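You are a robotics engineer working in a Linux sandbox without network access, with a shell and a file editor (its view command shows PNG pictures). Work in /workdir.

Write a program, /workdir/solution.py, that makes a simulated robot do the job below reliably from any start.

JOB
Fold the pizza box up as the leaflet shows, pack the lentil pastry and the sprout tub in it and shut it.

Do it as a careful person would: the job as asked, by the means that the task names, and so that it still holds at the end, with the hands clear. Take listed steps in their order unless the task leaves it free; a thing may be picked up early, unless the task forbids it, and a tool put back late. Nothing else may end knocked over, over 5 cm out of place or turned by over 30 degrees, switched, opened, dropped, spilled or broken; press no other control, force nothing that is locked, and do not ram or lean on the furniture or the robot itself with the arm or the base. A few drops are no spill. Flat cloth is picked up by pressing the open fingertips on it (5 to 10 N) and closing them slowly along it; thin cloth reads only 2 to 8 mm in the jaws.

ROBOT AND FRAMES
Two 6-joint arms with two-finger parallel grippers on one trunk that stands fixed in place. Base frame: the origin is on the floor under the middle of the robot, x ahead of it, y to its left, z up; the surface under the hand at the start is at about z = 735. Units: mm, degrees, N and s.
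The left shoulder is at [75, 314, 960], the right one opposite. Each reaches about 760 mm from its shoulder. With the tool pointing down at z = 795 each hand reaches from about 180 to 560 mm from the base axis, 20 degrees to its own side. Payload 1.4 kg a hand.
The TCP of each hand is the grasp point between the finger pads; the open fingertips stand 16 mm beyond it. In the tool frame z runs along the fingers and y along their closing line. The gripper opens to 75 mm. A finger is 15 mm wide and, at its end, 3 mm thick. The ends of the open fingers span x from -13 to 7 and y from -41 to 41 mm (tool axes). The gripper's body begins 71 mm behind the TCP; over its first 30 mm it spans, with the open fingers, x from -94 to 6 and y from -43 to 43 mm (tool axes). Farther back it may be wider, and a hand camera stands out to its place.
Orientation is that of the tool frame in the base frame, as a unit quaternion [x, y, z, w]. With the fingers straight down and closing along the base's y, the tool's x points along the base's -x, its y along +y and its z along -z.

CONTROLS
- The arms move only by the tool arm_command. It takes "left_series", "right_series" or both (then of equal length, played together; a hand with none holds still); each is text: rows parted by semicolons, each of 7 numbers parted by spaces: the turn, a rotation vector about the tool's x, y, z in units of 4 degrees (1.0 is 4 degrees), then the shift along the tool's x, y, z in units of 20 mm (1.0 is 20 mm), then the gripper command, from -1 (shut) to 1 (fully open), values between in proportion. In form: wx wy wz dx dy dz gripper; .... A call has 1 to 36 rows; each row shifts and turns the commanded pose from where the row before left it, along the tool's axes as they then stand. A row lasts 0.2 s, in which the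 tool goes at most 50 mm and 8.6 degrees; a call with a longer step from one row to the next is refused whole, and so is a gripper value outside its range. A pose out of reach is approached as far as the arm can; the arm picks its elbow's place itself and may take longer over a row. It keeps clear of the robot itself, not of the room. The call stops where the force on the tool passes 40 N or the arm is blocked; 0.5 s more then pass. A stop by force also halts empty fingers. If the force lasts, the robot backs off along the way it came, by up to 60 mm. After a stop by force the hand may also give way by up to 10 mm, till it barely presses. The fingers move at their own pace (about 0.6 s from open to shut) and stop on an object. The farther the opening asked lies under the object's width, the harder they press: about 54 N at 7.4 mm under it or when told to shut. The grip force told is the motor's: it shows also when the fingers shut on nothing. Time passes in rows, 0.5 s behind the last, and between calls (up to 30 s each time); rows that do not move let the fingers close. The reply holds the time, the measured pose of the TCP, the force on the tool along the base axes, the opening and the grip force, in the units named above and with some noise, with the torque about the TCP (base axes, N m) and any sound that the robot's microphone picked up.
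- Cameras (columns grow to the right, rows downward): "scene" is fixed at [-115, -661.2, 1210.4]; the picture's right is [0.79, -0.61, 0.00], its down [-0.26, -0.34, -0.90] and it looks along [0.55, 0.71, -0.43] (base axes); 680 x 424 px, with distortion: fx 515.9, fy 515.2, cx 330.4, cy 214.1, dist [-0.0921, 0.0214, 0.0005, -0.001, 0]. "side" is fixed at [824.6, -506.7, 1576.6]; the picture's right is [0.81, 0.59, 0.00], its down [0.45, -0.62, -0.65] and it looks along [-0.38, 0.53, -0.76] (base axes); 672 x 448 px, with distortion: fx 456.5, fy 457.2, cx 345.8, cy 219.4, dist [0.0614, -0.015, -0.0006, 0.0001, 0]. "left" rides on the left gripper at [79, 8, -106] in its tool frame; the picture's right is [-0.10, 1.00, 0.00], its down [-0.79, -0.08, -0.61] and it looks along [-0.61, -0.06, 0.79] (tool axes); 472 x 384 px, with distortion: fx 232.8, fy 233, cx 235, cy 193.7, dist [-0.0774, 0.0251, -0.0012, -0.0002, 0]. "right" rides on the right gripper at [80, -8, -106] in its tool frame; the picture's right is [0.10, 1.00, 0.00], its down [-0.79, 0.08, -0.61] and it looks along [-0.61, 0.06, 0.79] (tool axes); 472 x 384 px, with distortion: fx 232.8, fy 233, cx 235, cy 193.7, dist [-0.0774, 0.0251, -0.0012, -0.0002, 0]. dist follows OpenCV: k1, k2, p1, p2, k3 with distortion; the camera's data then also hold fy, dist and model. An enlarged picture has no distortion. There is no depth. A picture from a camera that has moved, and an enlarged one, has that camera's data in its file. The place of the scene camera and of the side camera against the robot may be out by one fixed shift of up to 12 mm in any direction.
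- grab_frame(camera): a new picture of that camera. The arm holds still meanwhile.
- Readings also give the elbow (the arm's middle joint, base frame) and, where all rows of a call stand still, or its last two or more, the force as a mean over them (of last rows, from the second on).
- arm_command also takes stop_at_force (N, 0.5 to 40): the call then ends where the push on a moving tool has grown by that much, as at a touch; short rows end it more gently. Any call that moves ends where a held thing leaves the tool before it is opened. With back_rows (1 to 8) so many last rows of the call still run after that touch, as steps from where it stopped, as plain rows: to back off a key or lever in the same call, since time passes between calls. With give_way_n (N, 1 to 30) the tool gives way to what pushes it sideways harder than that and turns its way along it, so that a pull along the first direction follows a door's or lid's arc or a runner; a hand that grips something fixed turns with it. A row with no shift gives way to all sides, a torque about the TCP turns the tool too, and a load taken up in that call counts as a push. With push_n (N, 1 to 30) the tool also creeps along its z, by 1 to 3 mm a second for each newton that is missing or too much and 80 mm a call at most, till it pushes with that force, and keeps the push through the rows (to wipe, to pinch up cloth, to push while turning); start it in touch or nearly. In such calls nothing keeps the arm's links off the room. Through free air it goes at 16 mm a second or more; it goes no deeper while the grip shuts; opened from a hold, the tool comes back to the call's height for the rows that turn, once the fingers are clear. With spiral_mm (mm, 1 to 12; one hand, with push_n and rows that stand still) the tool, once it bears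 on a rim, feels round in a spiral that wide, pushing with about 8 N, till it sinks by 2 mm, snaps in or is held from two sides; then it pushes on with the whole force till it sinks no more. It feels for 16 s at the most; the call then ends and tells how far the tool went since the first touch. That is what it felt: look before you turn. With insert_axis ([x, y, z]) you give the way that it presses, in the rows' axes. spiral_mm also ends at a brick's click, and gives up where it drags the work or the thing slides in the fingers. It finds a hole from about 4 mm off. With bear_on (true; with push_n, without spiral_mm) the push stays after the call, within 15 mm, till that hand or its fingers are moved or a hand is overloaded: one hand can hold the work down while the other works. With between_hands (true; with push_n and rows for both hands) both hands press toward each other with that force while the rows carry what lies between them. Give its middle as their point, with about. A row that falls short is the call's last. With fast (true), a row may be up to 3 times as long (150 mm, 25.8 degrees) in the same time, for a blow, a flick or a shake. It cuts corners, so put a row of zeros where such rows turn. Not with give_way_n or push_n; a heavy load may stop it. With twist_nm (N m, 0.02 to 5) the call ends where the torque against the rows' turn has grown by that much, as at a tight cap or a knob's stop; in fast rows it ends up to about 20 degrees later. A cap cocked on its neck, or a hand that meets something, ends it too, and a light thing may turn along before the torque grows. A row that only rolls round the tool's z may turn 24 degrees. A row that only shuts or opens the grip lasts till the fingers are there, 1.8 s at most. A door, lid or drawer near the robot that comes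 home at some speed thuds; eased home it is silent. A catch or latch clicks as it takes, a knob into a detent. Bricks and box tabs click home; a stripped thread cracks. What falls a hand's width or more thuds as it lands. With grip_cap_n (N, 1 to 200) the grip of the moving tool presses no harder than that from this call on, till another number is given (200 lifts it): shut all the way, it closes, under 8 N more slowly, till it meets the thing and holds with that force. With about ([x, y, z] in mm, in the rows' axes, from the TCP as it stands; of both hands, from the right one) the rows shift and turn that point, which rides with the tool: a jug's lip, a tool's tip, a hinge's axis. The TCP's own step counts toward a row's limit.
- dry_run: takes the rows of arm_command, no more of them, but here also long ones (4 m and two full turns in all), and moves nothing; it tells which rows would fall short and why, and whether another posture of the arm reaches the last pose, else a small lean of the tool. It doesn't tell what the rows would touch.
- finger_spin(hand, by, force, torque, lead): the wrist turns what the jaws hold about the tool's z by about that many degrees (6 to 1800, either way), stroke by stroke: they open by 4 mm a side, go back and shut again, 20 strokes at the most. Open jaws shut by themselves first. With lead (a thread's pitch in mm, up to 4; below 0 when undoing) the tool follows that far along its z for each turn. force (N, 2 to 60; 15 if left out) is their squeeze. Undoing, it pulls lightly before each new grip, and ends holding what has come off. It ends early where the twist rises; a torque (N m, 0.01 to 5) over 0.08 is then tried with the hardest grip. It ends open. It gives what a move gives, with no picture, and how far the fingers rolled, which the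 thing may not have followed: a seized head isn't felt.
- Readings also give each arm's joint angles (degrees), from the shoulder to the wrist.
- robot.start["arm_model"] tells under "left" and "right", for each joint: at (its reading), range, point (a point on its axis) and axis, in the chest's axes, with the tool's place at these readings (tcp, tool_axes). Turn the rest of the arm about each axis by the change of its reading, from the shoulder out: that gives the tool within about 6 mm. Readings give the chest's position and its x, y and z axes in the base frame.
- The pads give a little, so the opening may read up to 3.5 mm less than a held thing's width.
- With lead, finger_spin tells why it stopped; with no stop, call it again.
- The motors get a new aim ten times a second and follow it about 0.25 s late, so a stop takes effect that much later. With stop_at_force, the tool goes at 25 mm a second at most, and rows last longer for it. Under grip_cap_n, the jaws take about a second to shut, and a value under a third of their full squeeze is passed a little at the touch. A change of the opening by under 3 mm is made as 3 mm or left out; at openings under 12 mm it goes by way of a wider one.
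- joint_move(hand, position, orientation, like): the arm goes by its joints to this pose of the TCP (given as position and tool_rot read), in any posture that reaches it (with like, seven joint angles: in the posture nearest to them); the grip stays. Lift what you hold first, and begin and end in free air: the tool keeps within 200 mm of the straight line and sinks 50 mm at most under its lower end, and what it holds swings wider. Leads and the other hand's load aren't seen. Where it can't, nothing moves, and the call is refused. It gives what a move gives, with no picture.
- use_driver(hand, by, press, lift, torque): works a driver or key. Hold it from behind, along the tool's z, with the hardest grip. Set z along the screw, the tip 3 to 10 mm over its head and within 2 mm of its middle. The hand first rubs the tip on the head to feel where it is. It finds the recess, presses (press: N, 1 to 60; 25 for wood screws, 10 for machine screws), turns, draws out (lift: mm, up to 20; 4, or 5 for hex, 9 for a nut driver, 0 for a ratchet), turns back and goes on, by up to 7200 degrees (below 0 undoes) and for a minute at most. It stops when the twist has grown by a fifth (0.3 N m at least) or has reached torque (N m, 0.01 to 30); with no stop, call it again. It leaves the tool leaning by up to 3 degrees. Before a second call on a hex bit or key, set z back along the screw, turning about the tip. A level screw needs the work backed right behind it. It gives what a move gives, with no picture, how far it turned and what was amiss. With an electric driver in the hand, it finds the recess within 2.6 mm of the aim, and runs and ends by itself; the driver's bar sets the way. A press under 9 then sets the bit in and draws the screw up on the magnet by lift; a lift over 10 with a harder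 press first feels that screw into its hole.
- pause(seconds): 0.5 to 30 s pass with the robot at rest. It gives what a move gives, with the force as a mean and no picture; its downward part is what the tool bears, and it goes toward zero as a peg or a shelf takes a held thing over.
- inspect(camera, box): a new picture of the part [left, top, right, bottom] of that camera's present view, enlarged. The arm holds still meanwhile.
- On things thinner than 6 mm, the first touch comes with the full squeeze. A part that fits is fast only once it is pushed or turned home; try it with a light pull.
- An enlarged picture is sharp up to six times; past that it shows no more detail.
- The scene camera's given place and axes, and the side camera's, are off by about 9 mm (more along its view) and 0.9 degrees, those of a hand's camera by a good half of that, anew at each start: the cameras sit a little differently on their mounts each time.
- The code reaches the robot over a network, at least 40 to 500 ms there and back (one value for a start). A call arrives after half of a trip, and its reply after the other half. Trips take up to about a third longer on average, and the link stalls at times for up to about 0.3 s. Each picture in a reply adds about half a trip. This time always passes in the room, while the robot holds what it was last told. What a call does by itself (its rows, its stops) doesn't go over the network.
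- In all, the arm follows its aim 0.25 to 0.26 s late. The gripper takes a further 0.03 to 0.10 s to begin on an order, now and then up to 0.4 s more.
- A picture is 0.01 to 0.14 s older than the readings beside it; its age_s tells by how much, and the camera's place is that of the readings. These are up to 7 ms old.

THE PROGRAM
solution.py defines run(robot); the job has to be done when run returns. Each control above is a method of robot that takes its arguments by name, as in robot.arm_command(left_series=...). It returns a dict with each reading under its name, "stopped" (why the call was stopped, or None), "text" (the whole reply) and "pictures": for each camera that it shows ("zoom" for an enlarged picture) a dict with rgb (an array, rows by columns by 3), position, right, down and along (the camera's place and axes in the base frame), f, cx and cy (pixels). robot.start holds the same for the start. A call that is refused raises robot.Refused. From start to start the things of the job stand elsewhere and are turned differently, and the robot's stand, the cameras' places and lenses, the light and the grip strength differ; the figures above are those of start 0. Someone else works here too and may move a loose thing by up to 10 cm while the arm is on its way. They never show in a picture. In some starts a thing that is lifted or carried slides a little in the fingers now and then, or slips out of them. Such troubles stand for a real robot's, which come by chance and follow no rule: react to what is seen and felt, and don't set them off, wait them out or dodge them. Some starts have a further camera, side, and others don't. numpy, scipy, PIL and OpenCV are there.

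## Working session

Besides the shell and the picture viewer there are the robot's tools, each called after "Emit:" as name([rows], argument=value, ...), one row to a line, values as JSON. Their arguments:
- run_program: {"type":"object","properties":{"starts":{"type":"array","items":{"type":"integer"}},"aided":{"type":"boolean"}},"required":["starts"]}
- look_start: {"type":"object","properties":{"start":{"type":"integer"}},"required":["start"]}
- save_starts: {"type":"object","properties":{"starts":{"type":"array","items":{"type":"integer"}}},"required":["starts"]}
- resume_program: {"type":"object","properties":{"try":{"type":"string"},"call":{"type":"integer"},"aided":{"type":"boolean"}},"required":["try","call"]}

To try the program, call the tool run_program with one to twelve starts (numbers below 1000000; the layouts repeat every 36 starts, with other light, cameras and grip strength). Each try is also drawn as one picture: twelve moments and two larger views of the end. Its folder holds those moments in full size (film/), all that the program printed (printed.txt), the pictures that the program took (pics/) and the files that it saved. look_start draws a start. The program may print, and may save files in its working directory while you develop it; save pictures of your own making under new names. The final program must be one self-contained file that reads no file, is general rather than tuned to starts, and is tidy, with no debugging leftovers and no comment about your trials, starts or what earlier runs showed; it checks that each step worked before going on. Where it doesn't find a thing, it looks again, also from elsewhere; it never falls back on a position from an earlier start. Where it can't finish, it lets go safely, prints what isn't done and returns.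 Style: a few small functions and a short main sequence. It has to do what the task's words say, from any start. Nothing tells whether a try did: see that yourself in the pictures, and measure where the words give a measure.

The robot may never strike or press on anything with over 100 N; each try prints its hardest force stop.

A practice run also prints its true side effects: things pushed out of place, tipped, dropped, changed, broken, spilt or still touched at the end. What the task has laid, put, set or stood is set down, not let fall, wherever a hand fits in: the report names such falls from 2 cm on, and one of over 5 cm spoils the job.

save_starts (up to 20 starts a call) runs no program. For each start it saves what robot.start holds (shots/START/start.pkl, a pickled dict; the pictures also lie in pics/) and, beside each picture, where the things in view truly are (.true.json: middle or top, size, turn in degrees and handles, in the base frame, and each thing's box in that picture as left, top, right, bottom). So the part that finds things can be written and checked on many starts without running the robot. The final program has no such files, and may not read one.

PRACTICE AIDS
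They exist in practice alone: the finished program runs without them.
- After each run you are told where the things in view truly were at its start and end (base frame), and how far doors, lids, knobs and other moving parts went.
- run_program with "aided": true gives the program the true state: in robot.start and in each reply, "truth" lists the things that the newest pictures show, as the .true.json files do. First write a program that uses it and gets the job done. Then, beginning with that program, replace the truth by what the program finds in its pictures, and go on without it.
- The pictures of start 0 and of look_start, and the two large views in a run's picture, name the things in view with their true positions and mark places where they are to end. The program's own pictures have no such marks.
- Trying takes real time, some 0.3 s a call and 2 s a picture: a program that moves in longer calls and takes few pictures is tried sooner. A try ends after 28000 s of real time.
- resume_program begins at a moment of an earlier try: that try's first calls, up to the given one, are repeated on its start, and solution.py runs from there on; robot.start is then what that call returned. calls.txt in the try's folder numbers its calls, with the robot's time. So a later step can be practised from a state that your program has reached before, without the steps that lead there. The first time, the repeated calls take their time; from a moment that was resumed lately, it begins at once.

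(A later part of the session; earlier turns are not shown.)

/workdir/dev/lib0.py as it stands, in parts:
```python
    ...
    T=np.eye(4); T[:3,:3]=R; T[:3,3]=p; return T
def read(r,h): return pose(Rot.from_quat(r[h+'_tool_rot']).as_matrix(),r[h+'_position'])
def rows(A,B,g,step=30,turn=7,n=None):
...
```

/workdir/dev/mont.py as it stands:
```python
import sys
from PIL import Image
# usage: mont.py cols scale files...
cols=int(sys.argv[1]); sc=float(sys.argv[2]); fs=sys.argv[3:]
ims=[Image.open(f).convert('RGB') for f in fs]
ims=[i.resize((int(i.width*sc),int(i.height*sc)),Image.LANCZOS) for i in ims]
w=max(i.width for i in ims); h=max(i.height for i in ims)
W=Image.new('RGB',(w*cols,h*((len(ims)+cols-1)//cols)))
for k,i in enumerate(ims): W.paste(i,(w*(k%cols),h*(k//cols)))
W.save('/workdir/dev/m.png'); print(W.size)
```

Emit:
run_program(starts=[4])

```text
start 4: the program ran to its end; ended at 1 s after 5 calls; force stops 0; side effects: none; picture: runs/005_start4/film.png
truly, at the start (base frame, mm): pizza box middle [452.0, -78.0, 736.0], turned 179.0 degrees; lentil pastry middle [352.0, 186.0, 749.0], turned -69.0 degrees; pizza box inside top [452.0, -80.0, 738.0], turned 179.0 degrees; sprout tub middle [504.0, 222.0, 752.0], turned -95.0 degrees; pizza box lid flap middle [444.0, -410.0, 736.0], turned to 0.0 degrees (shut 90.0, open 0.0); pizza box right lid wing middle [346.0, -305.0, 736.0], turned to 0.0 degrees (shut 90.0, open 0.0); pizza box lid middle [446.0, -304.0, 736.0], turned to 0.0 degrees (shut 90.0, open 0.0); pizza box left lid wing middle [547.0, -310.0, 736.0], turned to 0.0 degrees (shut 90.0, open 0.0); pizza box right back ear middle [339.0, -191.0, 736.0], turned to 0.0 degrees (shut 90.0, open 0.0); pizza box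 back wall middle [449.0, -194.0, 736.0], turned to -0.0 degrees (shut 90.0, open 0.0); pizza box left back ear middle [559.0, -196.0, 736.0], turned to 0.0 degrees (shut 90.0, open 0.0); pizza box right side middle [341.0, -76.0, 736.0], turned to 0.0 degrees (shut 90.0, open 0.0)
truly, at the end (base frame, mm): pizza box middle [452.0, -78.0, 736.0], turned 179.0 degrees; lentil pastry middle [352.0, 186.0, 749.0], turned -69.0 degrees; pizza box inside top [452.0, -80.0, 738.0], turned 179.0 degrees; sprout tub middle [504.0, 222.0, 752.0], turned -95.0 degrees; pizza box lid flap middle [444.0, -410.0, 736.0], turned to 0.0 degrees (shut 90.0, open 0.0); pizza box right lid wing middle [346.0, -305.0, 736.0], turned to 0.0 degrees (shut 90.0, open 0.0); pizza box lid middle [446.0, -304.0, 736.0], turned to 0.0 degrees (shut 90.0, open 0.0); pizza box left lid wing middle [547.0, -310.0, 736.0], turned to 0.0 degrees (shut 90.0, open 0.0); pizza box right back ear middle [339.0, -191.0, 736.0], turned to 0.0 degrees (shut 90.0, open 0.0); pizza box back wall middle [449.0, -194.0, 736.0], turned to -0.0 degrees (shut 90.0, open 0.0); pizza box left back ear middle [559.0, -196.0, 736.0], turned to 0.0 degrees (shut 90.0, open 0.0); pizza box right side middle [341.0, -76.0, 736.0], turned to 0.0 degrees (shut 90.0, open 0.0)
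truly, parts that move: pizza box lid flap turns from 90 (shut) to 0 (open) degrees: 0 at the start, 0 to 0 on the way, 0 at the end; pizza box right lid wing turns from 90 (shut) to 0 (open) degrees: 0 at the start, 0 to 0 on the way, 0 at the end; pizza box lid turns from 90 (shut) to 0 (open) degrees: 0 at the start, 0 to 0 on the way, 0 at the end; pizza box left lid wing turns from 90 (shut) to 0 (open) degrees: 0 at the start, 0 to 0 on the way, 0 at the end; pizza box right back ear turns from 90 (shut) to 0 (open) degrees: 0 at the start, 0 to 0 on the way, 0 at the end; pizza box back wall turns from 90 (shut) to 0 (open) degrees: -0 at the start, -0 to -0 on the way, -0 at the end; pizza box left back ear turns from 90 (shut) to 0 (open) degrees: 0 at the start, 0 to 0 on the way, 0 at the end; pizza box right side turns from 90 (shut) to 0 (open) degrees: 0 at the start, 0 to 0 on the way, 0 at the end
```

```bash
cd /workdir; ls runs/005_start4/pics; cat > dev/rect.py <<'E'
import numpy as np, json, cv2
from PIL import Image
def load(f):
    c=json.load(open(f+'.json')); c={k:(np.array(v) if isinstance(v,list) else v) for k,v in c.items()}; c['rgb']=np.array(Image.open(f+'.png').convert('RGB')); return c
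def proj(c,P):
    d=P-c['position']; z=d@c['along']; return np.stack([c['cx']+c['f']*(d@c['right'])/z,c['cy']+c['f']*(d@c['down'])/z],-1)
a=np.radians(-1.3); R=np.array([[np.cos(a),-np.sin(a),0],[np.sin(a),np.cos(a),0],[0,0,1]])
s=3
ys=np.arange(-380,220,1/s); xs=np.arange(-160,160,1/s)
Y,X=np.meshgrid(ys,xs)
P=np.stack([X,Y,0*X+3],-1)@R.T+[452,-78,735]
out=np.zeros(X.shape+(3,),np.uint8)
for n,lo,hi in (('001',40,999),('002',-140,40),('003',-999,-140)):
    c=load(f'runs/005_start4/pics/{n}_zoom'); uv=proj(c,P).astype(np.float32)
    im=cv2.remap(c['rgb'],uv[...,0],uv[...,1],cv2.INTER_CUBIC); m=(Y>=lo)&(Y<hi); out[m]=im[m]
for y in range(-350,220,50): cv2.line(out,(int((y+380)*s),0),(int((y+380)*s),15),(255,0,0)); cv2.putText(out,str(y),(int((y+380)*s),30),0,.5,(255,0,0))
for x in range(-150,160,50): cv2.line(out,(0,int((x+160)*s)),(15,int((x+160)*s)),(255,0,0)); cv2.putText(out,str(x),(15,int((x+160)*s)),0,.5,(255,0,0))
Image.fromarray(out).save('dev/m.png')
E
python3 dev/rect.py
```

```text
000_left.json
000_left.png
000_right.json
000_right.png
000_scene.json
000_scene.png
000_side.json
000_side.png
001_zoom.json
001_zoom.png
002_zoom.json
002_zoom.png
003_zoom.json
003_zoom.png
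004_zoom.json
004_zoom.png
005_zoom.json
005_zoom.png
```

View /workdir/dev/m.png

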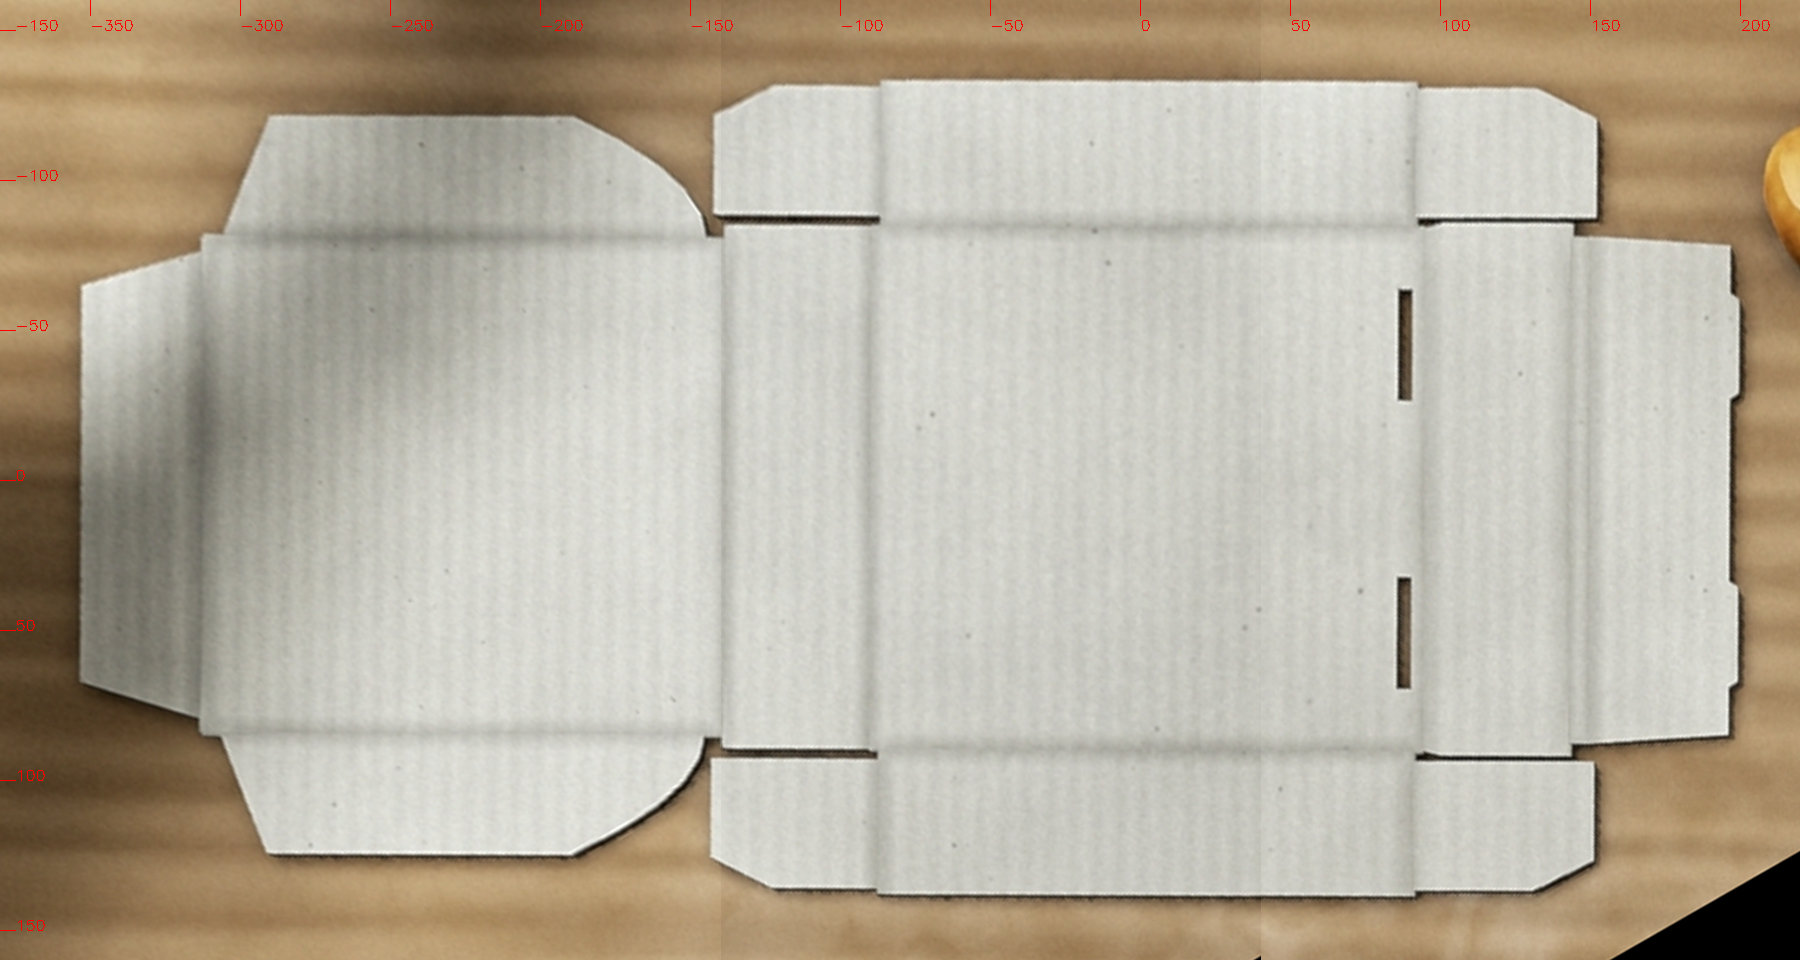

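```bash
cd /workdir; python3 - <<'E'
from PIL import Image
import numpy as np,cv2
a=np.array(Image.open('runs/004_start4/pics/005_right.png').convert('RGB')).astype(float)
b=np.array(Image.open('runs/005_start4/pics/004_zoom.png').convert('RGB'))
c=a[0:200,270:472]
ch=(c[...,0]-c[...,2])/(c.sum(-1)+20)
o=np.hstack([cv2.resize(c,None,fx=3,fy=3,interpolation=0),cv2.resize(np.dstack([np.clip(ch*700+20,0,255)]*3),None,fx=3,fy=3,interpolation=0)]).astype(np.uint8)
W=Image.new('RGB',(1360,1030)); W.paste(Image.fromarray(o),(0,0)); W.paste(Image.fromarray(b),(0,600)); W.paste(Image.open('runs/005_start4/pics/005_zoom.png'),(680,600)); W.save('dev/m.png')
E
```

```text
(no output)
```

View /workdir/dev/m.png

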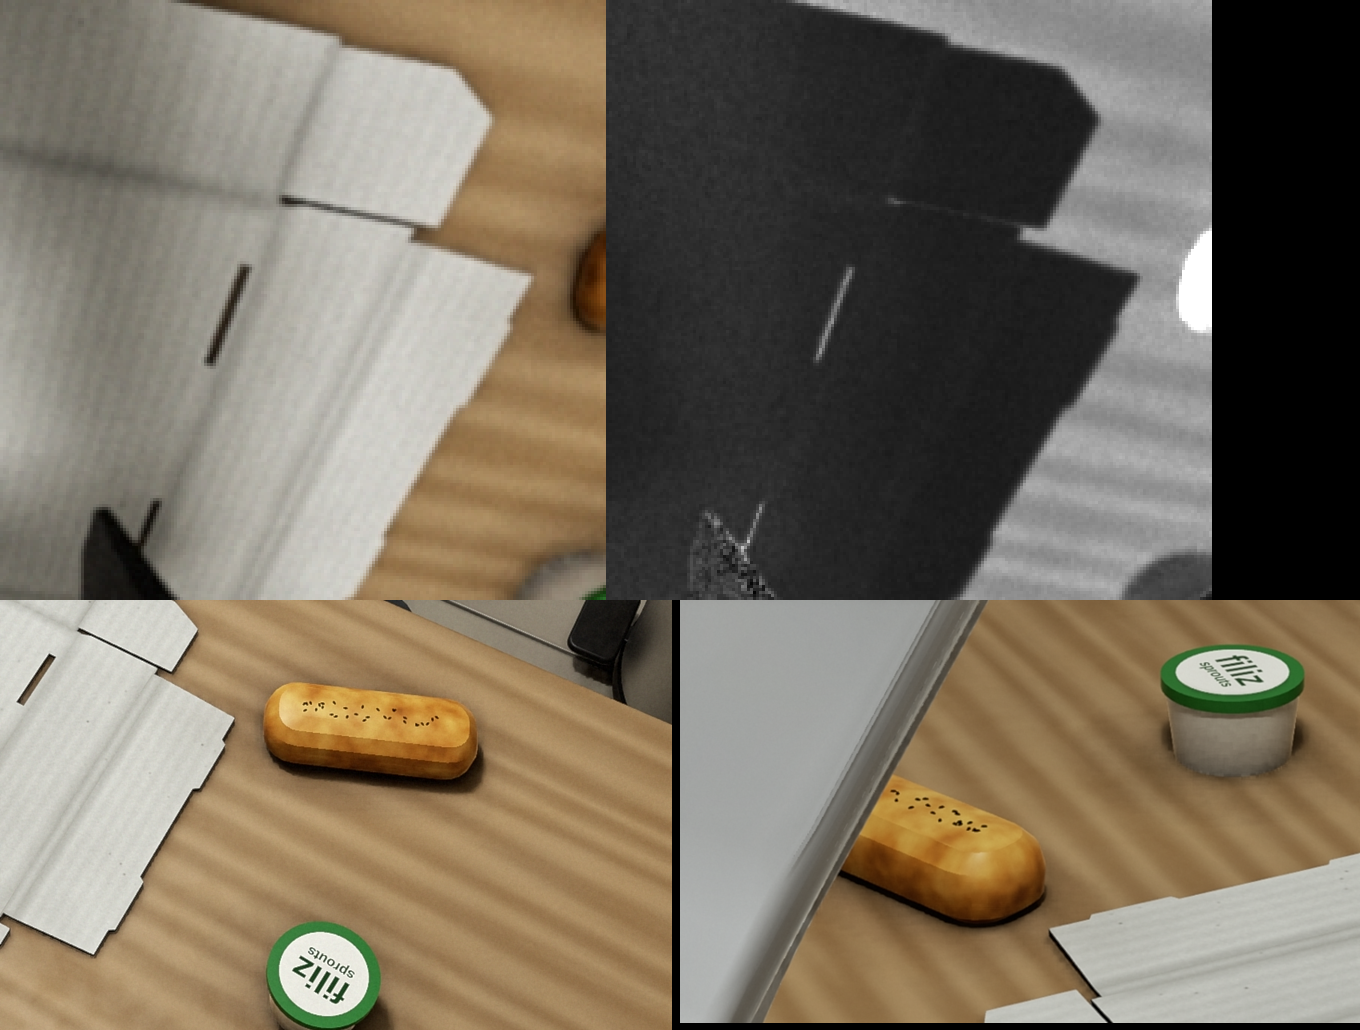

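```bash
cd /workdir; mkdir -p src; cat > src/a_geo.py <<'E'
import cv2
import numpy as np
from scipy.spatial.transform import Rotation

X, Y, Z = np.eye(3)
HANDS = ("left", "right")
OTHER = {"left": "right", "right": "left"}


# ---------------------------------------------------------------- geometry

def unit(v):
    v = np.asarray(v, float)
    return v / np.linalg.norm(v, axis=-1, keepdims=True)


def turn(axis, degrees):
    return Rotation.from_rotvec(unit(axis) * np.radians(degrees)).as_matrix()


def rotvec(R):
    return np.degrees(Rotation.from_matrix(R).as_rotvec())


def from_rotvec(degrees):
    return Rotation.from_rotvec(np.radians(degrees)).as_matrix()


def pose(R=np.eye(3), p=(0, 0, 0)):
    T = np.eye(4)
    T[:3, :3], T[:3, 3] = R, p
    return T


def inv(T):
    return pose(T[:3, :3].T, -T[:3, :3].T @ T[:3, 3])


def apply(T, points):
    return np.asarray(points, float) @ T[:3, :3].T + T[:3, 3]


def about(point, R):
    return pose(R, point - R @ np.asarray(point, float))


# ---------------------------------------------------------------- the blank
# Box frame: origin under the middle of the base, x to the far side wall, y to the front wall.

CARD = 2.8
SIDE_X, END_Y, EAR_Y, WALL = 86.5, 91.5, 88.3, 48.2
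WING_X, WING, LID, FLAP = 82.0, 40.0, 173.0, 39.8
NEAR, FAR = -1, 1
SIDE = {NEAR: "near", FAR: "far"}


def blank_panels():
    """name -> parent, a point on its crease, the way it extends from there, its flat outline."""
    def both(half):
        return half + [(-x, y) for x, y in half[::-1]]

    top, lid = END_Y + WALL, -END_Y - WALL
    panels = {
        "base": (None, (0, 0), Y, both([(SIDE_X, -END_Y), (SIDE_X, END_Y)])),
        "front": ("base", (0, END_Y), Y, both([(87.7, END_Y), (87.7, top)])),
        "top": ("front", (0, top), Y, both([(84.3, top), (84.3, 146.4)])),
        "inner": ("top", (0, 146.4), Y, both([(84.3, 146.4), (81.5, 191.7), (66, 191.7), (63.5, 194.3),
                                              (33, 194.3), (30.5, 191.7)])),
        "back": ("base", (0, -END_Y), -Y, both([(87.3, -END_Y), (87.3, lid)])),
        "lid": ("back", (0, lid), -Y, both([(83.3, lid), (83.3, lid - LID)])),
        "flap": ("lid", (0, lid - LID), -Y, both([(77, lid - LID), (65.5, lid - LID - FLAP)])),
    }
    for s, side in SIDE.items():
        def mirrored(outline):
            return [(s * x, y) for x, y in outline]

        edge = SIDE_X + WALL
        panels[side] = ("base", (s * SIDE_X, 0), s * X,
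                        mirrored([(SIDE_X, -EAR_Y), (edge, -EAR_Y), (edge, EAR_Y), (SIDE_X, EAR_Y)]))
        for e, end, tip in ((1, "front", 147.2), (-1, "back", 142.7)):
            outline = [(132.7, EAR_Y), (132.7, tip - 20), (122.5, tip), (90.2, tip), (90.2, EAR_Y)]
            panels[f"{side} {end} ear"] = (side, (0, e * EAR_Y), e * Y, mirrored([(x, e * y) for x, y in outline]))
        panels[f"{side} wing"] = ("lid", (s * WING_X, 0), s * X, mirrored([
            (WING_X, -305.5), (122.2, -290.7), (122.2, -189.6), (114.5, -174), (106.5, -161.5), (98.5, -153),
            (89.5, -147.3), (WING_X, -146)]))
    return panels


PANELS = blank_panels()


def panel_poses(angles):
    """Where each panel's flat outline goes, in the box frame, when the creases stand at these angles."""
    poses = {"base": np.eye(4)}
    for name, (parent, point, way, _) in PANELS.items():
        if parent:
            poses[name] = poses[parent] @ about((*point, CARD / 2), turn(np.cross(way, Z), angles.get(name, 0)))
    return poses
E
cat > dev/dlib.py <<'E'
# development helpers (appended to experiments)
import json, pickle, time
from PIL import Image
np.set_printoptions(precision=1,suppress=True,linewidth=200)
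DOWN=np.diag([-1.,1,-1])
def read(r,h): return pose(Rotation.from_quat(r[h+'_tool_rot']).as_matrix(),r[h+'_position'])
def drows(A,B,g,step=30,tn=7,n=None):
    D=inv(A)@B
    w=Rotation.from_matrix(D[:3,:3]).as_rotvec()
    n=n or max(1,int(np.ceil(max(np.linalg.norm(D[:3,3])/step,np.degrees(np.linalg.norm(w))/tn))))
    return [list(np.degrees(w/n)/4)+list(Rotation.from_rotvec(w*i/n).as_matrix().T@D[:3,3]/n/20)+[g] for i in range(n)]
def txt(rs): return '; '.join(' '.join(f'{v:.5f}' for v in r) for r in rs)
E
cat > dev/e1.py <<'E'
def run(robot):
    r=robot.start
    T={t['name']:t for t in r['truth']}
    c=np.array(T['pizza box']['centre'])
    cmd={h:read(r,h) for h in HANDS}; home=dict(cmd)
    data=[]
    rng=np.random.default_rng(1)
    def go(h,T,g=1):
        r=robot.arm_command(**{h+'_series':txt(drows(cmd[h],T,g))}); cmd[h]=T
        return r
    for h in ('right','left'):
        base=np.array([60,300 if h=='left' else -300,0])
        for k in range(16):
            p=c+[rng.uniform(-100,60),rng.uniform(-130,30) if h=='right' else rng.uniform(-30,130),rng.uniform(50,150)]
            az=np.degrees(np.arctan2(*(p-base)[1::-1])); d=np.linalg.norm((p-base)[:2])
            pitch=max(0,(d-450)/3.5)+rng.uniform(0,15)
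            R=turn(Z,az)@turn(Y,-pitch)@turn(X,rng.uniform(-25,25))@turn(Z,rng.uniform(-60,60))@DOWN
            r=go(h,pose(R,p),[1,-1][k%2])
            r=robot.grab_frame(camera=h); r['hand']=h; r['cmd']=cmd[h]; data.append(r)
            print(h,cmd[h][:3,3]-r[h+'_position'],r[h+'_joint angles'])
        go(h,home[h])
    pickle.dump((robot.start,data),open('cal.pkl','wb'))
E
cat src/a_geo.py dev/dlib.py dev/e1.py > solution.py
```

```text
(no output)
```

Emit:
run_program(starts=[4,10], aided=true)

```text
start 4: the program crashed; ended at 4 s after 2 calls; force stops 0; side effects: none; picture: runs/006_start4/film.png
truly, at the start (base frame, mm): pizza box middle [452.0, -78.0, 736.0], turned 179.0 degrees; lentil pastry middle [352.0, 186.0, 749.0], turned -69.0 degrees; pizza box inside top [452.0, -80.0, 738.0], turned 179.0 degrees; sprout tub middle [504.0, 222.0, 752.0], turned -95.0 degrees; pizza box lid flap middle [444.0, -410.0, 736.0], turned to 0.0 degrees (shut 90.0, open 0.0); pizza box right lid wing middle [346.0, -305.0, 736.0], turned to 0.0 degrees (shut 90.0, open 0.0); pizza box lid middle [446.0, -304.0, 736.0], turned to 0.0 degrees (shut 90.0, open 0.0); pizza box left lid wing middle [547.0, -310.0, 736.0], turned to 0.0 degrees (shut 90.0, open 0.0); pizza box right back ear middle [339.0, -191.0, 736.0], turned to 0.0 degrees (shut 90.0, open 0.0); pizza box back wall middle [449.0, -194.0, 736.0], turned to -0.0 degrees (shut 90.0, open 0.0); pizza box left back ear middle [559.0, -196.0, 736.0], turned to 0.0 degrees (shut 90.0, open 0.0); pizza box right side middle [341.0, -76.0, 736.0], turned to 0.0 degrees (shut 90.0, open 0.0)
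truly, at the end (base frame, mm): pizza box middle [452.0, -78.0, 736.0], turned 179.0 degrees; lentil pastry middle [352.0, 186.0, 749.0], turned -69.0 degrees; pizza box inside top [452.0, -80.0, 738.0], turned 179.0 degrees; sprout tub middle [504.0, 222.0, 752.0], turned -95.0 degrees; pizza box right side middle [341.0, -76.0, 736.0], turned to 0.0 degrees (shut 90.0, open 0.0); pizza box front wall middle [454.0, 38.0, 736.0], turned to -0.0 degrees (shut 90.0, open 0.0); pizza box back wall middle [449.0, -194.0, 736.0], turned to -0.0 degrees (shut 90.0, open 0.0); pizza box left side middle [562.0, -81.0, 736.0], turned to 0.0 degrees (shut 90.0, open 0.0); pizza box wall top middle [455.0, 65.0, 736.0], turned to -0.0 degrees (shut 90.0, open 0.0); pizza box right front ear middle [344.0, 42.0, 736.0], turned to -0.0 degrees (shut 90.0, open 0.0); pizza box right back ear middle [339.0, -191.0, 736.0], turned to 0.0 degrees (shut 90.0, open 0.0); pizza box inner wall middle [456.0, 92.0, 736.0], turned to 0.0 degrees (shut 90.0, open 0.0); pizza box left front ear middle [565.0, 37.0, 736.0], turned to -0.0 degrees (shut 90.0, open 0.0); pizza box left back ear middle [559.0, -196.0, 736.0], turned to 0.0 degrees (shut 90.0, open 0.0); pizza box lid middle [446.0, -304.0, 736.0], turned to 0.0 degrees (shut 90.0, open 0.0); pizza box right lid wing middle [346.0, -305.0, 736.0], turned to 0.0 degrees (shut 90.0, open 0.0)
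truly, parts that move: pizza box lid flap turns from 90 (shut) to 0 (open) degrees: 0 at the start, 0 to 0 on the way, 0 at the end; pizza box right lid wing turns from 90 (shut) to 0 (open) degrees: 0 at the start, 0 to 0 on the way, 0 at the end; pizza box lid turns from 90 (shut) to 0 (open) degrees: 0 at the start, 0 to 0 on the way, 0 at the end; pizza box left lid wing turns from 90 (shut) to 0 (open) degrees: 0 at the start, 0 to 0 on the way, 0 at the end; pizza box right back ear turns from 90 (shut) to 0 (open) degrees: 0 at the start, 0 to 0 on the way, 0 at the end; pizza box back wall turns from 90 (shut) to 0 (open) degrees: -0 at the start, -0 to -0 on the way, -0 at the end; pizza box left back ear turns from 90 (shut) to 0 (open) degrees: 0 at the start, 0 to 0 on the way, 0 at the end; pizza box right side turns from 90 (shut) to 0 (open) degrees: 0 at the start, 0 to 0 on the way, 0 at the end
Traceback (most recent call last):
  File "solution.py", line 130, in run
    print(h,cmd[h][:3,3]-r[h+'_position'],r[h+'_joint angles'])
                         ~^^^^^^^^^^^^^^^
KeyError: 'right_position'

start 10: the program crashed; ended at 4 s after 2 calls; force stops 0; side effects: none; picture: runs/006_start10/film.png
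truly, at the start (base frame, mm): pizza box middle [408.0, -42.0, 736.0], turned -171.0 degrees; lentil pastry middle [320.0, 252.0, 749.0], turned -65.0 degrees; pizza box inside top [409.0, -44.0, 738.0], turned -171.0 degrees; sprout tub middle [474.0, 246.0, 752.0], turned -120.0 degrees; pizza box right lid wing middle [347.0, -285.0, 736.0], turned to 0.0 degrees (shut 90.0, open 0.0); pizza box lid flap middle [463.0, -370.0, 736.0], turned to 0.0 degrees (shut 90.0, open 0.0); pizza box inner wall middle [380.0, 126.0, 736.0], turned to 0.0 degrees (shut 90.0, open 0.0); pizza box wall top middle [385.0, 99.0, 736.0], turned to -0.0 degrees (shut 90.0, open 0.0); pizza box lid middle [446.0, -265.0, 736.0], turned to 0.0 degrees (shut 90.0, open 0.0); pizza box front wall middle [389.0, 72.0, 736.0], turned to -0.0 degrees (shut 90.0, open 0.0); pizza box right front ear middle [280.0, 56.0, 736.0], turned to -0.0 degrees (shut 90.0, open 0.0); pizza box right back ear middle [318.0, -174.0, 736.0], turned to 0.0 degrees (shut 90.0, open 0.0); pizza box left front ear middle [498.0, 92.0, 736.0], turned to -0.0 degrees (shut 90.0, open 0.0); pizza box back wall middle [427.0, -156.0, 736.0], turned to -0.0 degrees (shut 90.0, open 0.0); pizza box left lid wing middle [545.0, -252.0, 736.0], turned to 0.0 degrees (shut 90.0, open 0.0); pizza box right side middle [299.0, -60.0, 736.0], turned to 0.0 degrees (shut 90.0, open 0.0)
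truly, at the end (base frame, mm): pizza box middle [408.0, -42.0, 736.0], turned -171.0 degrees; lentil pastry middle [320.0, 252.0, 749.0], turned -65.0 degrees; pizza box inside top [409.0, -44.0, 738.0], turned -171.0 degrees; sprout tub middle [474.0, 246.0, 752.0], turned -120.0 degrees; pizza box front wall middle [389.0, 72.0, 736.0], turned to -0.0 degrees (shut 90.0, open 0.0); pizza box right side middle [299.0, -60.0, 736.0], turned to 0.0 degrees (shut 90.0, open 0.0); pizza box wall top middle [385.0, 99.0, 736.0], turned to -0.0 degrees (shut 90.0, open 0.0); pizza box right front ear middle [280.0, 56.0, 736.0], turned to -0.0 degrees (shut 90.0, open 0.0); pizza box left side middle [517.0, -24.0, 736.0], turned to 0.0 degrees (shut 90.0, open 0.0); pizza box inner wall middle [380.0, 126.0, 736.0], turned to 0.0 degrees (shut 90.0, open 0.0); pizza box back wall middle [427.0, -156.0, 736.0], turned to -0.0 degrees (shut 90.0, open 0.0); pizza box left front ear middle [498.0, 92.0, 736.0], turned to -0.0 degrees (shut 90.0, open 0.0); pizza box right back ear middle [318.0, -174.0, 736.0], turned to 0.0 degrees (shut 90.0, open 0.0); pizza box left back ear middle [536.0, -137.0, 736.0], turned to 0.0 degrees (shut 90.0, open 0.0); pizza box lid middle [446.0, -265.0, 736.0], turned to 0.0 degrees (shut 90.0, open 0.0); pizza box right lid wing middle [347.0, -285.0, 736.0], turned to 0.0 degrees (shut 90.0, open 0.0)
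truly, parts that move: pizza box right lid wing turns from 90 (shut) to 0 (open) degrees: 0 at the start, 0 to 0 on the way, 0 at the end; pizza box lid flap turns from 90 (shut) to 0 (open) degrees: 0 at the start, 0 to 0 on the way, 0 at the end; pizza box inner wall turns from 90 (shut) to 0 (open) degrees: 0 at the start, 0 to 0 on the way, 0 at the end; pizza box wall top turns from 90 (shut) to 0 (open) degrees: -0 at the start, -0 to -0 on the way, -0 at the end; pizza box lid turns from 90 (shut) to 0 (open) degrees: 0 at the start, 0 to 0 on the way, 0 at the end; pizza box front wall turns from 90 (shut) to 0 (open) degrees: -0 at the start, -0 to -0 on the way, -0 at the end; pizza box right front ear turns from 90 (shut) to 0 (open) degrees: -0 at the start, -0 to -0 on the way, -0 at the end; pizza box right back ear turns from 90 (shut) to 0 (open) degrees: 0 at the start, 0 to 0 on the way, 0 at the end
Traceback (most recent call last):
  File "solution.py", line 130, in run
    print(h,cmd[h][:3,3]-r[h+'_position'],r[h+'_joint angles'])
                         ~^^^^^^^^^^^^^^^
KeyError: 'right_position'
```

```bash
cd /workdir; sed -i "s/r=robot.grab_frame(camera=h); r\['hand'\]/r={**r,**robot.grab_frame(camera=h)}; r['hand']/" dev/e1.py; sed -i "s/^            print(h,cmd.*$/            pass/" dev/e1.py; cat src/a_geo.py dev/dlib.py dev/e1.py > solution.py
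```

```text
(no output)
```

Emit:
run_program(starts=[4,10], aided=true)

```text
start 4: the program ran to its end; ended at 83 s after 66 calls; force stops 0; side effects: none; picture: runs/007_start4/film.png
truly, at the start (base frame, mm): pizza box middle [452.0, -78.0, 736.0], turned 179.0 degrees; lentil pastry middle [352.0, 186.0, 749.0], turned -69.0 degrees; pizza box inside top [452.0, -80.0, 738.0], turned 179.0 degrees; sprout tub middle [504.0, 222.0, 752.0], turned -95.0 degrees; pizza box lid flap middle [444.0, -410.0, 736.0], turned to 0.0 degrees (shut 90.0, open 0.0); pizza box right lid wing middle [346.0, -305.0, 736.0], turned to 0.0 degrees (shut 90.0, open 0.0); pizza box lid middle [446.0, -304.0, 736.0], turned to 0.0 degrees (shut 90.0, open 0.0); pizza box left lid wing middle [547.0, -310.0, 736.0], turned to 0.0 degrees (shut 90.0, open 0.0); pizza box right back ear middle [339.0, -191.0, 736.0], turned to 0.0 degrees (shut 90.0, open 0.0); pizza box back wall middle [449.0, -194.0, 736.0], turned to -0.0 degrees (shut 90.0, open 0.0); pizza box left back ear middle [559.0, -196.0, 736.0], turned to 0.0 degrees (shut 90.0, open 0.0); pizza box right side middle [341.0, -76.0, 736.0], turned to 0.0 degrees (shut 90.0, open 0.0)
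truly, at the end (base frame, mm): pizza box middle [452.0, -78.0, 736.0], turned 179.0 degrees; lentil pastry middle [352.0, 186.0, 749.0], turned -69.0 degrees; pizza box inside top [452.0, -80.0, 738.0], turned 179.0 degrees; sprout tub middle [504.0, 222.0, 752.0], turned -95.0 degrees; pizza box lid flap middle [444.0, -410.0, 736.0], turned to 0.0 degrees (shut 90.0, open 0.0); pizza box right lid wing middle [346.0, -305.0, 736.0], turned to 0.0 degrees (shut 90.0, open 0.0); pizza box lid middle [446.0, -304.0, 736.0], turned to 0.0 degrees (shut 90.0, open 0.0); pizza box left lid wing middle [547.0, -310.0, 736.0], turned to 0.0 degrees (shut 90.0, open 0.0); pizza box right back ear middle [339.0, -191.0, 736.0], turned to 0.0 degrees (shut 90.0, open 0.0); pizza box back wall middle [449.0, -194.0, 736.0], turned to -0.0 degrees (shut 90.0, open 0.0); pizza box left back ear middle [559.0, -196.0, 736.0], turned to 0.0 degrees (shut 90.0, open 0.0); pizza box right side middle [341.0, -76.0, 736.0], turned to 0.0 degrees (shut 90.0, open 0.0)
truly, parts that move: pizza box lid flap turns from 90 (shut) to 0 (open) degrees: 0 at the start, 0 to 0 on the way, 0 at the end; pizza box right lid wing turns from 90 (shut) to 0 (open) degrees: 0 at the start, 0 to 0 on the way, 0 at the end; pizza box lid turns from 90 (shut) to 0 (open) degrees: 0 at the start, 0 to 0 on the way, 0 at the end; pizza box left lid wing turns from 90 (shut) to 0 (open) degrees: 0 at the start, 0 to 0 on the way, 0 at the end; pizza box right back ear turns from 90 (shut) to 0 (open) degrees: 0 at the start, 0 to 0 on the way, 0 at the end; pizza box back wall turns from 90 (shut) to 0 (open) degrees: -0 at the start, -0 to -0 on the way, -0 at the end; pizza box left back ear turns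 from 90 (shut) to 0 (open) degrees: 0 at the start, 0 to 0 on the way, 0 at the end; pizza box right side turns from 90 (shut) to 0 (open) degrees: 0 at the start, 0 to 0 on the way, 0 at the end

start 10: the program ran to its end; ended at 75 s after 66 calls; force stops 0; side effects: none; picture: runs/007_start10/film.png
truly, at the start (base frame, mm): pizza box middle [408.0, -42.0, 736.0], turned -171.0 degrees; lentil pastry middle [320.0, 252.0, 749.0], turned -65.0 degrees; pizza box inside top [409.0, -44.0, 738.0], turned -171.0 degrees; sprout tub middle [474.0, 246.0, 752.0], turned -120.0 degrees; pizza box right lid wing middle [347.0, -285.0, 736.0], turned to 0.0 degrees (shut 90.0, open 0.0); pizza box lid flap middle [463.0, -370.0, 736.0], turned to 0.0 degrees (shut 90.0, open 0.0); pizza box inner wall middle [380.0, 126.0, 736.0], turned to 0.0 degrees (shut 90.0, open 0.0); pizza box wall top middle [385.0, 99.0, 736.0], turned to -0.0 degrees (shut 90.0, open 0.0); pizza box lid middle [446.0, -265.0, 736.0], turned to 0.0 degrees (shut 90.0, open 0.0); pizza box front wall middle [389.0, 72.0, 736.0], turned to -0.0 degrees (shut 90.0, open 0.0); pizza box right front ear middle [280.0, 56.0, 736.0], turned to -0.0 degrees (shut 90.0, open 0.0); pizza box right back ear middle [318.0, -174.0, 736.0], turned to 0.0 degrees (shut 90.0, open 0.0); pizza box left front ear middle [498.0, 92.0, 736.0], turned to -0.0 degrees (shut 90.0, open 0.0); pizza box back wall middle [427.0, -156.0, 736.0], turned to -0.0 degrees (shut 90.0, open 0.0); pizza box left lid wing middle [545.0, -252.0, 736.0], turned to 0.0 degrees (shut 90.0, open 0.0); pizza box right side middle [299.0, -60.0, 736.0], turned to 0.0 degrees (shut 90.0, open 0.0)
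truly, at the end (base frame, mm): pizza box middle [408.0, -42.0, 736.0], turned -171.0 degrees; lentil pastry middle [320.0, 252.0, 749.0], turned -65.0 degrees; pizza box inside top [409.0, -44.0, 738.0], turned -171.0 degrees; sprout tub middle [474.0, 246.0, 752.0], turned -120.0 degrees; pizza box right lid wing middle [347.0, -285.0, 736.0], turned to 0.0 degrees (shut 90.0, open 0.0); pizza box lid flap middle [463.0, -370.0, 736.0], turned to 0.0 degrees (shut 90.0, open 0.0); pizza box inner wall middle [380.0, 126.0, 736.0], turned to 0.0 degrees (shut 90.0, open 0.0); pizza box wall top middle [385.0, 99.0, 736.0], turned to -0.0 degrees (shut 90.0, open 0.0); pizza box lid middle [446.0, -265.0, 736.0], turned to 0.0 degrees (shut 90.0, open 0.0); pizza box front wall middle [389.0, 72.0, 736.0], turned to -0.0 degrees (shut 90.0, open 0.0); pizza box right front ear middle [280.0, 56.0, 736.0], turned to -0.0 degrees (shut 90.0, open 0.0); pizza box right back ear middle [318.0, -174.0, 736.0], turned to 0.0 degrees (shut 90.0, open 0.0); pizza box left front ear middle [498.0, 92.0, 736.0], turned to -0.0 degrees (shut 90.0, open 0.0); pizza box back wall middle [427.0, -156.0, 736.0], turned to -0.0 degrees (shut 90.0, open 0.0); pizza box left lid wing middle [545.0, -252.0, 736.0], turned to 0.0 degrees (shut 90.0, open 0.0); pizza box right side middle [299.0, -60.0, 736.0], turned to 0.0 degrees (shut 90.0, open 0.0)
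truly, parts that move: pizza box right lid wing turns from 90 (shut) to 0 (open) degrees: 0 at the start, 0 to 0 on the way, 0 at the end; pizza box lid flap turns from 90 (shut) to 0 (open) degrees: 0 at the start, 0 to 0 on the way, 0 at the end; pizza box inner wall turns from 90 (shut) to 0 (open) degrees: 0 at the start, 0 to 0 on the way, 0 at the end; pizza box wall top turns from 90 (shut) to 0 (open) degrees: -0 at the start, -0 to -0 on the way, -0 at the end; pizza box lid turns from 90 (shut) to 0 (open) degrees: 0 at the start, 0 to 0 on the way, 0 at the end; pizza box front wall turns from 90 (shut) to 0 (open) degrees: -0 at the start, -0 to -0 on the way, -0 at the end; pizza box right front ear turns from 90 (shut) to 0 (open) degrees: -0 at the start, -0 to -0 on the way, -0 at the end; pizza box right back ear turns from 90 (shut) to 0 (open) degrees: 0 at the start, 0 to 0 on the way, 0 at the end
```

```bash
cd /workdir; python3 dev/mont.py 8 0.5 runs/007_start4/pics/0{0[1-9],[1-9]*}_*.png
```

```text
(1888, 768)
```

View /workdir/dev/m.png

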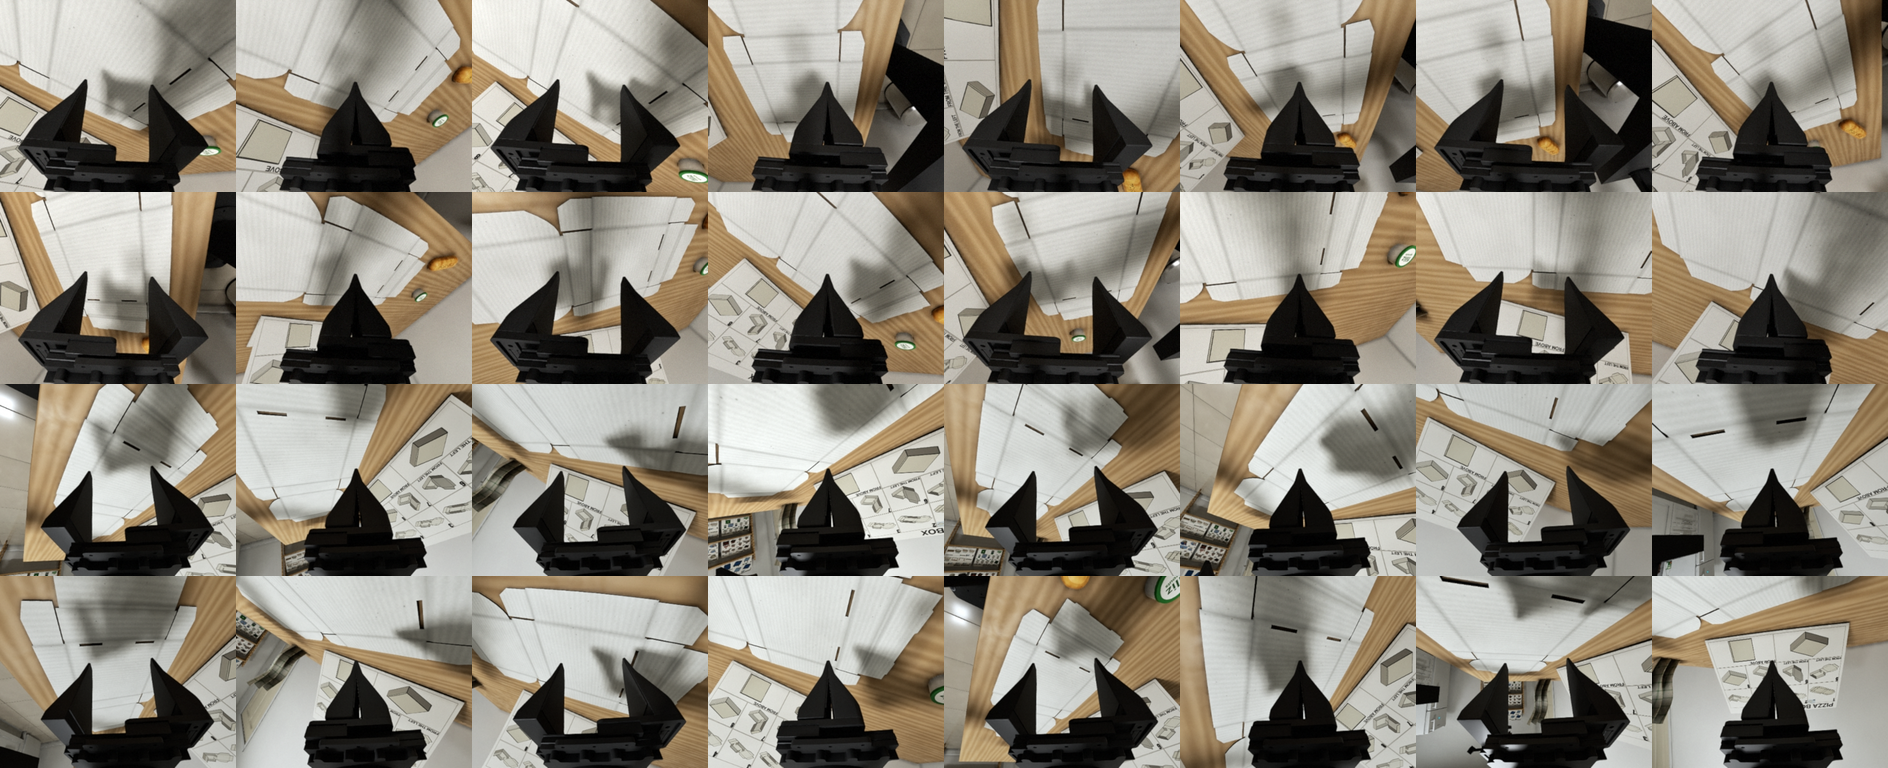

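```bash
cd /workdir; cat > dev/fkfit.py <<'E'
exec(open('src/a_geo.py').read()); exec(open('dev/dlib.py').read())
from scipy.optimize import least_squares
np.set_printoptions(precision=2)
def fk(q,par,h):
    sg=-1 if h=='left' else 1
    q1,q2,_,q3,q4,q5,q6=q
    T=pose(turn(Z,sg*q1),[60,-sg*300,960])
    T=T@pose(turn(Y,q2),[20,0,0])@pose(turn(Y,q3),[0,0,264])@pose(turn(Y,q4),[par[0],0,par[1]])
    T=T@pose(turn(Z,-sg*(q5-90)),[0,0,par[2]])@pose(turn(Z,0),[0,0,0])
    return T
for run in ('007_start4','007_start10'):
    s,D=pickle.load(open(f'runs/{run}/cal.pkl','rb'))
    for h in HANDS:
        m=s['arm_model'][h]
        pts=np.array(m['point']); ax=np.array(m['axis']); at=np.array(m['at'])
        def chain(q):
            T=np.eye(4)
            for i in range(7):
                if i!=2: T=T@about(pts[i],turn(ax[i],q[i]-at[i]))
            return pose(p=[0,0,960])@T@pose(np.array(m['tool_axes']).T,m['tcp'])
        E=[]
        for r in D:
            if r['hand']==h:
                A=chain(r[h+'_joint angles']); B=read(r,h); E.append(list(B[:3,3]-A[:3,3])+list(rotvec(B[:3,:3]@A[:3,:3].T)))
        print(h,np.abs(E).max(0))
        z=chain([0,0,0,0,0,90,0]); print(z)
        T=np.eye(4); q=[0,0,0,0,0,90,0]
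        for i in range(7):
            if i!=2:
                print(i,apply(T,pts[i]),T[:3,:3]@ax[i]); T=T@about(pts[i],turn(ax[i],q[i]-at[i]))
        r=[r for r in D if r['hand']==h]
        for r in r[:1]:
            c=r['pictures'][h]; C=pose(np.array([c['right'],c['down'],c['along']]).T,c['position']); print(inv(read(r,h))@C, c['f'],c['cx'],c['cy'],c['rgb'].shape)
        print('cmd err',np.array([r['cmd'][:3,3]-r[h+'_position'] for r in D if r['hand']==h]).T.round(1))
    break
for i in range(12):
    s=pickle.load(open(f'shots/{i}/start.pkl','rb'))
    for h in HANDS:
        c=s['pictures'][h]; C=inv(read(s,h))@pose(np.array([c['right'],c['down'],c['along']]).T,c['position']); print(i,h,C[:3,3],C[:3,2],c['f'],c['rgb'].shape,s[h+'_position'])
E
python3 dev/fkfit.py
```

```text
left [0.56 0.55 0.74 0.13 0.12 0.13]
[[   1.      0.     -0.     63.97]
 [  -0.      1.     -0.    299.96]
 [   0.      0.      1.   1709.22]
 [   0.      0.      0.      1.  ]]
0 [ 60.  300.  -40.9] [ 0.  0. -1.]
1 [ 80.01 299.96   0.  ] [-0.  1.  0.]
3 [ 80.01 299.96 263.97] [-0.  1.  0.]
4 [ 19.99 299.94 508.96] [-0.  1. -0.]
5 [-19.55 299.99 582.94] [-1. -0. -0.]
6 [ 19.94 300.   618.26] [ 0.  0. -1.]
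[[  -0.1    -0.79   -0.61   79.24]
 [   1.     -0.08   -0.06    8.17]
 [   0.     -0.61    0.79 -107.57]
 [   0.      0.      0.      1.  ]] 232.8 235.0 193.7 (384, 472, 3)
cmd err [[-1.  -0.3 -0.9  0.7 -1.2 -0.5  0.5 -1.4 -1.1 -0.  -0.7 -0.1 -0.5  0.3 -0.9  0. ]
 [-0.5 -1.3  0.2 -0.  -0.6 -1.  -0.3 -0.2  0.2  0.5  0.1 -0.5  0.   0.2 -0.1  0.1]
 [ 0.  -0.8 -1.2  1.1  0.6 -0.7  2.  -0.6 -0.1 -0.7  0.7 -0.7  1.1  0.1 -1.5 -1. ]]
right [0.44 0.5  0.58 0.1  0.14 0.13]
[[   1.     -0.      0.     63.97]
 [   0.      1.      0.   -299.95]
 [  -0.     -0.      1.   1709.32]
 [   0.      0.      0.      1.  ]]
0 [  60.  -300.   -40.9] [0. 0. 1.]
1 [  79.95 -299.95   -0.  ] [0. 1. 0.]
3 [  79.97 -300.04  264.02] [0. 1. 0.]
4 [  20.   -300.04  509.05] [ 0.  1. -0.]
5 [ -19.57 -300.02  583.05] [ 1. -0. -0.]
6 [  19.98 -300.    618.35] [0. 0. 1.]
[[   0.1    -0.79   -0.61   80.36]
 [   1.      0.08    0.06   -7.63]
 [   0.     -0.61    0.79 -105.89]
 [   0.      0.      0.      1.  ]] 232.8 235.0 193.7 (384, 472, 3)
cmd err [[-0.2 -0.8 -1.8 -0.6  0.1  0.9 -0.2 -0.8 -0.4 -0.1  0.6 -0.6 -0.2 -0.   0.6  0.2]
 [-0.6  0.9 -0.8 -0.2 -0.9  0.4  0.1 -0.6  1.   0.1  0.  -0.5  0.   0.8 -0.3 -0.5]
 [-1.   0.1 -0.3  0.6 -0.6  0.3 -0.3 -0.   0.9  0.3  0.3 -0.5 -1.2  1.4  0.5 -1.2]]
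0 left [  79.38    8.02 -107.94] [-0.61 -0.06  0.79] 232.8 (384, 472, 3) [227.9, 499.2, 1002.0]
0 right [  79.78   -8.71 -105.73] [-0.61  0.06  0.79] 232.8 (384, 472, 3) [287.9, -421.5, 1012.7]
1 left [  79.82    8.29 -107.65] [-0.61 -0.06  0.79] 232.8 (384, 472, 3) [325.7, 74.0, 947.7]
1 right [  79.5    -8.71 -105.77] [-0.61  0.06  0.79] 232.8 (384, 472, 3) [357.8, -168.4, 947.7]
2 left [  79.72    7.7  -107.35] [-0.61 -0.06  0.79] 232.8 (384, 472, 3) [319.1, 98.8, 947.8]
2 right [  79.33   -8.36 -105.93] [-0.61  0.06  0.79] 232.8 (384, 472, 3) [299.0, -147.8, 1024.6]
3 left [  79.4     7.82 -106.98] [-0.61 -0.06  0.79] 232.8 (384, 472, 3) [225.2, 501.5, 947.3]
3 right [  80.07   -7.22 -105.99] [-0.61  0.06  0.79] 232.8 (384, 472, 3) [366.1, -466.2, 945.1]
4 left [  79.6     8.12 -107.58] [-0.61 -0.06  0.79] 232.8 (384, 472, 3) [235.9, 488.0, 1019.8]
4 right [  80.4    -8.25 -105.42] [-0.61  0.06  0.79] 232.8 (384, 472, 3) [354.6, -483.2, 946.3]
5 left [  79.49    7.84 -107.12] [-0.61 -0.06  0.79] 232.8 (384, 472, 3) [262.7, 76.3, 990.3]
5 right [  80.03   -7.74 -105.85] [-0.61  0.06  0.79] 232.8 (384, 472, 3) [305.9, -133.6, 1010.2]
6 left [  79.49    7.7  -107.36] [-0.61 -0.06  0.79] 232.8 (384, 472, 3) [244.6, 479.7, 994.0]
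6 right [  79.39   -7.16 -106.  ] [-0.61  0.06  0.79] 232.8 (384, 472, 3) [311.9, -120.1, 947.9]
7 left [  79.29    7.72 -107.34] [-0.61 -0.06  0.79] 232.8 (384, 472, 3) [273.5, 448.8, 996.1]
7 right [  79.2    -7.02 -106.09] [-0.61  0.06  0.79] 232.8 (384, 472, 3) [364.4, -152.8, 947.7]
8 left [  79.5     7.52 -107.29] [-0.61 -0.06  0.79] 232.8 (384, 472, 3) [228.0, 493.7, 1016.1]
8 right [  79.38   -6.91 -105.91] [-0.61  0.06  0.79] 232.8 (384, 472, 3) [362.3, -472.4, 947.0]
9 left [  79.69    7.77 -107.4 ] [-0.61 -0.06  0.79] 232.8 (384, 472, 3) [270.1, 46.2, 947.7]
9 right [  79.35   -8.33 -105.54] [-0.61  0.06  0.79] 232.8 (384, 472, 3) [319.7, -230.6, 998.0]
10 left [  79.5     7.96 -107.34] [-0.61 -0.06  0.79] 232.8 (384, 472, 3) [314.6, 239.4, 1023.0]
10 right [  79.16   -6.99 -105.88] [-0.61  0.06  0.79] 232.8 (384, 472, 3) [286.1, -423.5, 985.1]
11 left [  79.63    7.54 -107.15] [-0.61 -0.06  0.79] 232.8 (384, 472, 3) [341.0, 198.5, 948.1]
11 right [  78.77   -7.42 -106.09] [-0.61  0.06  0.79] 232.8 (384, 472, 3) [338.0, -511.5, 947.7]
```

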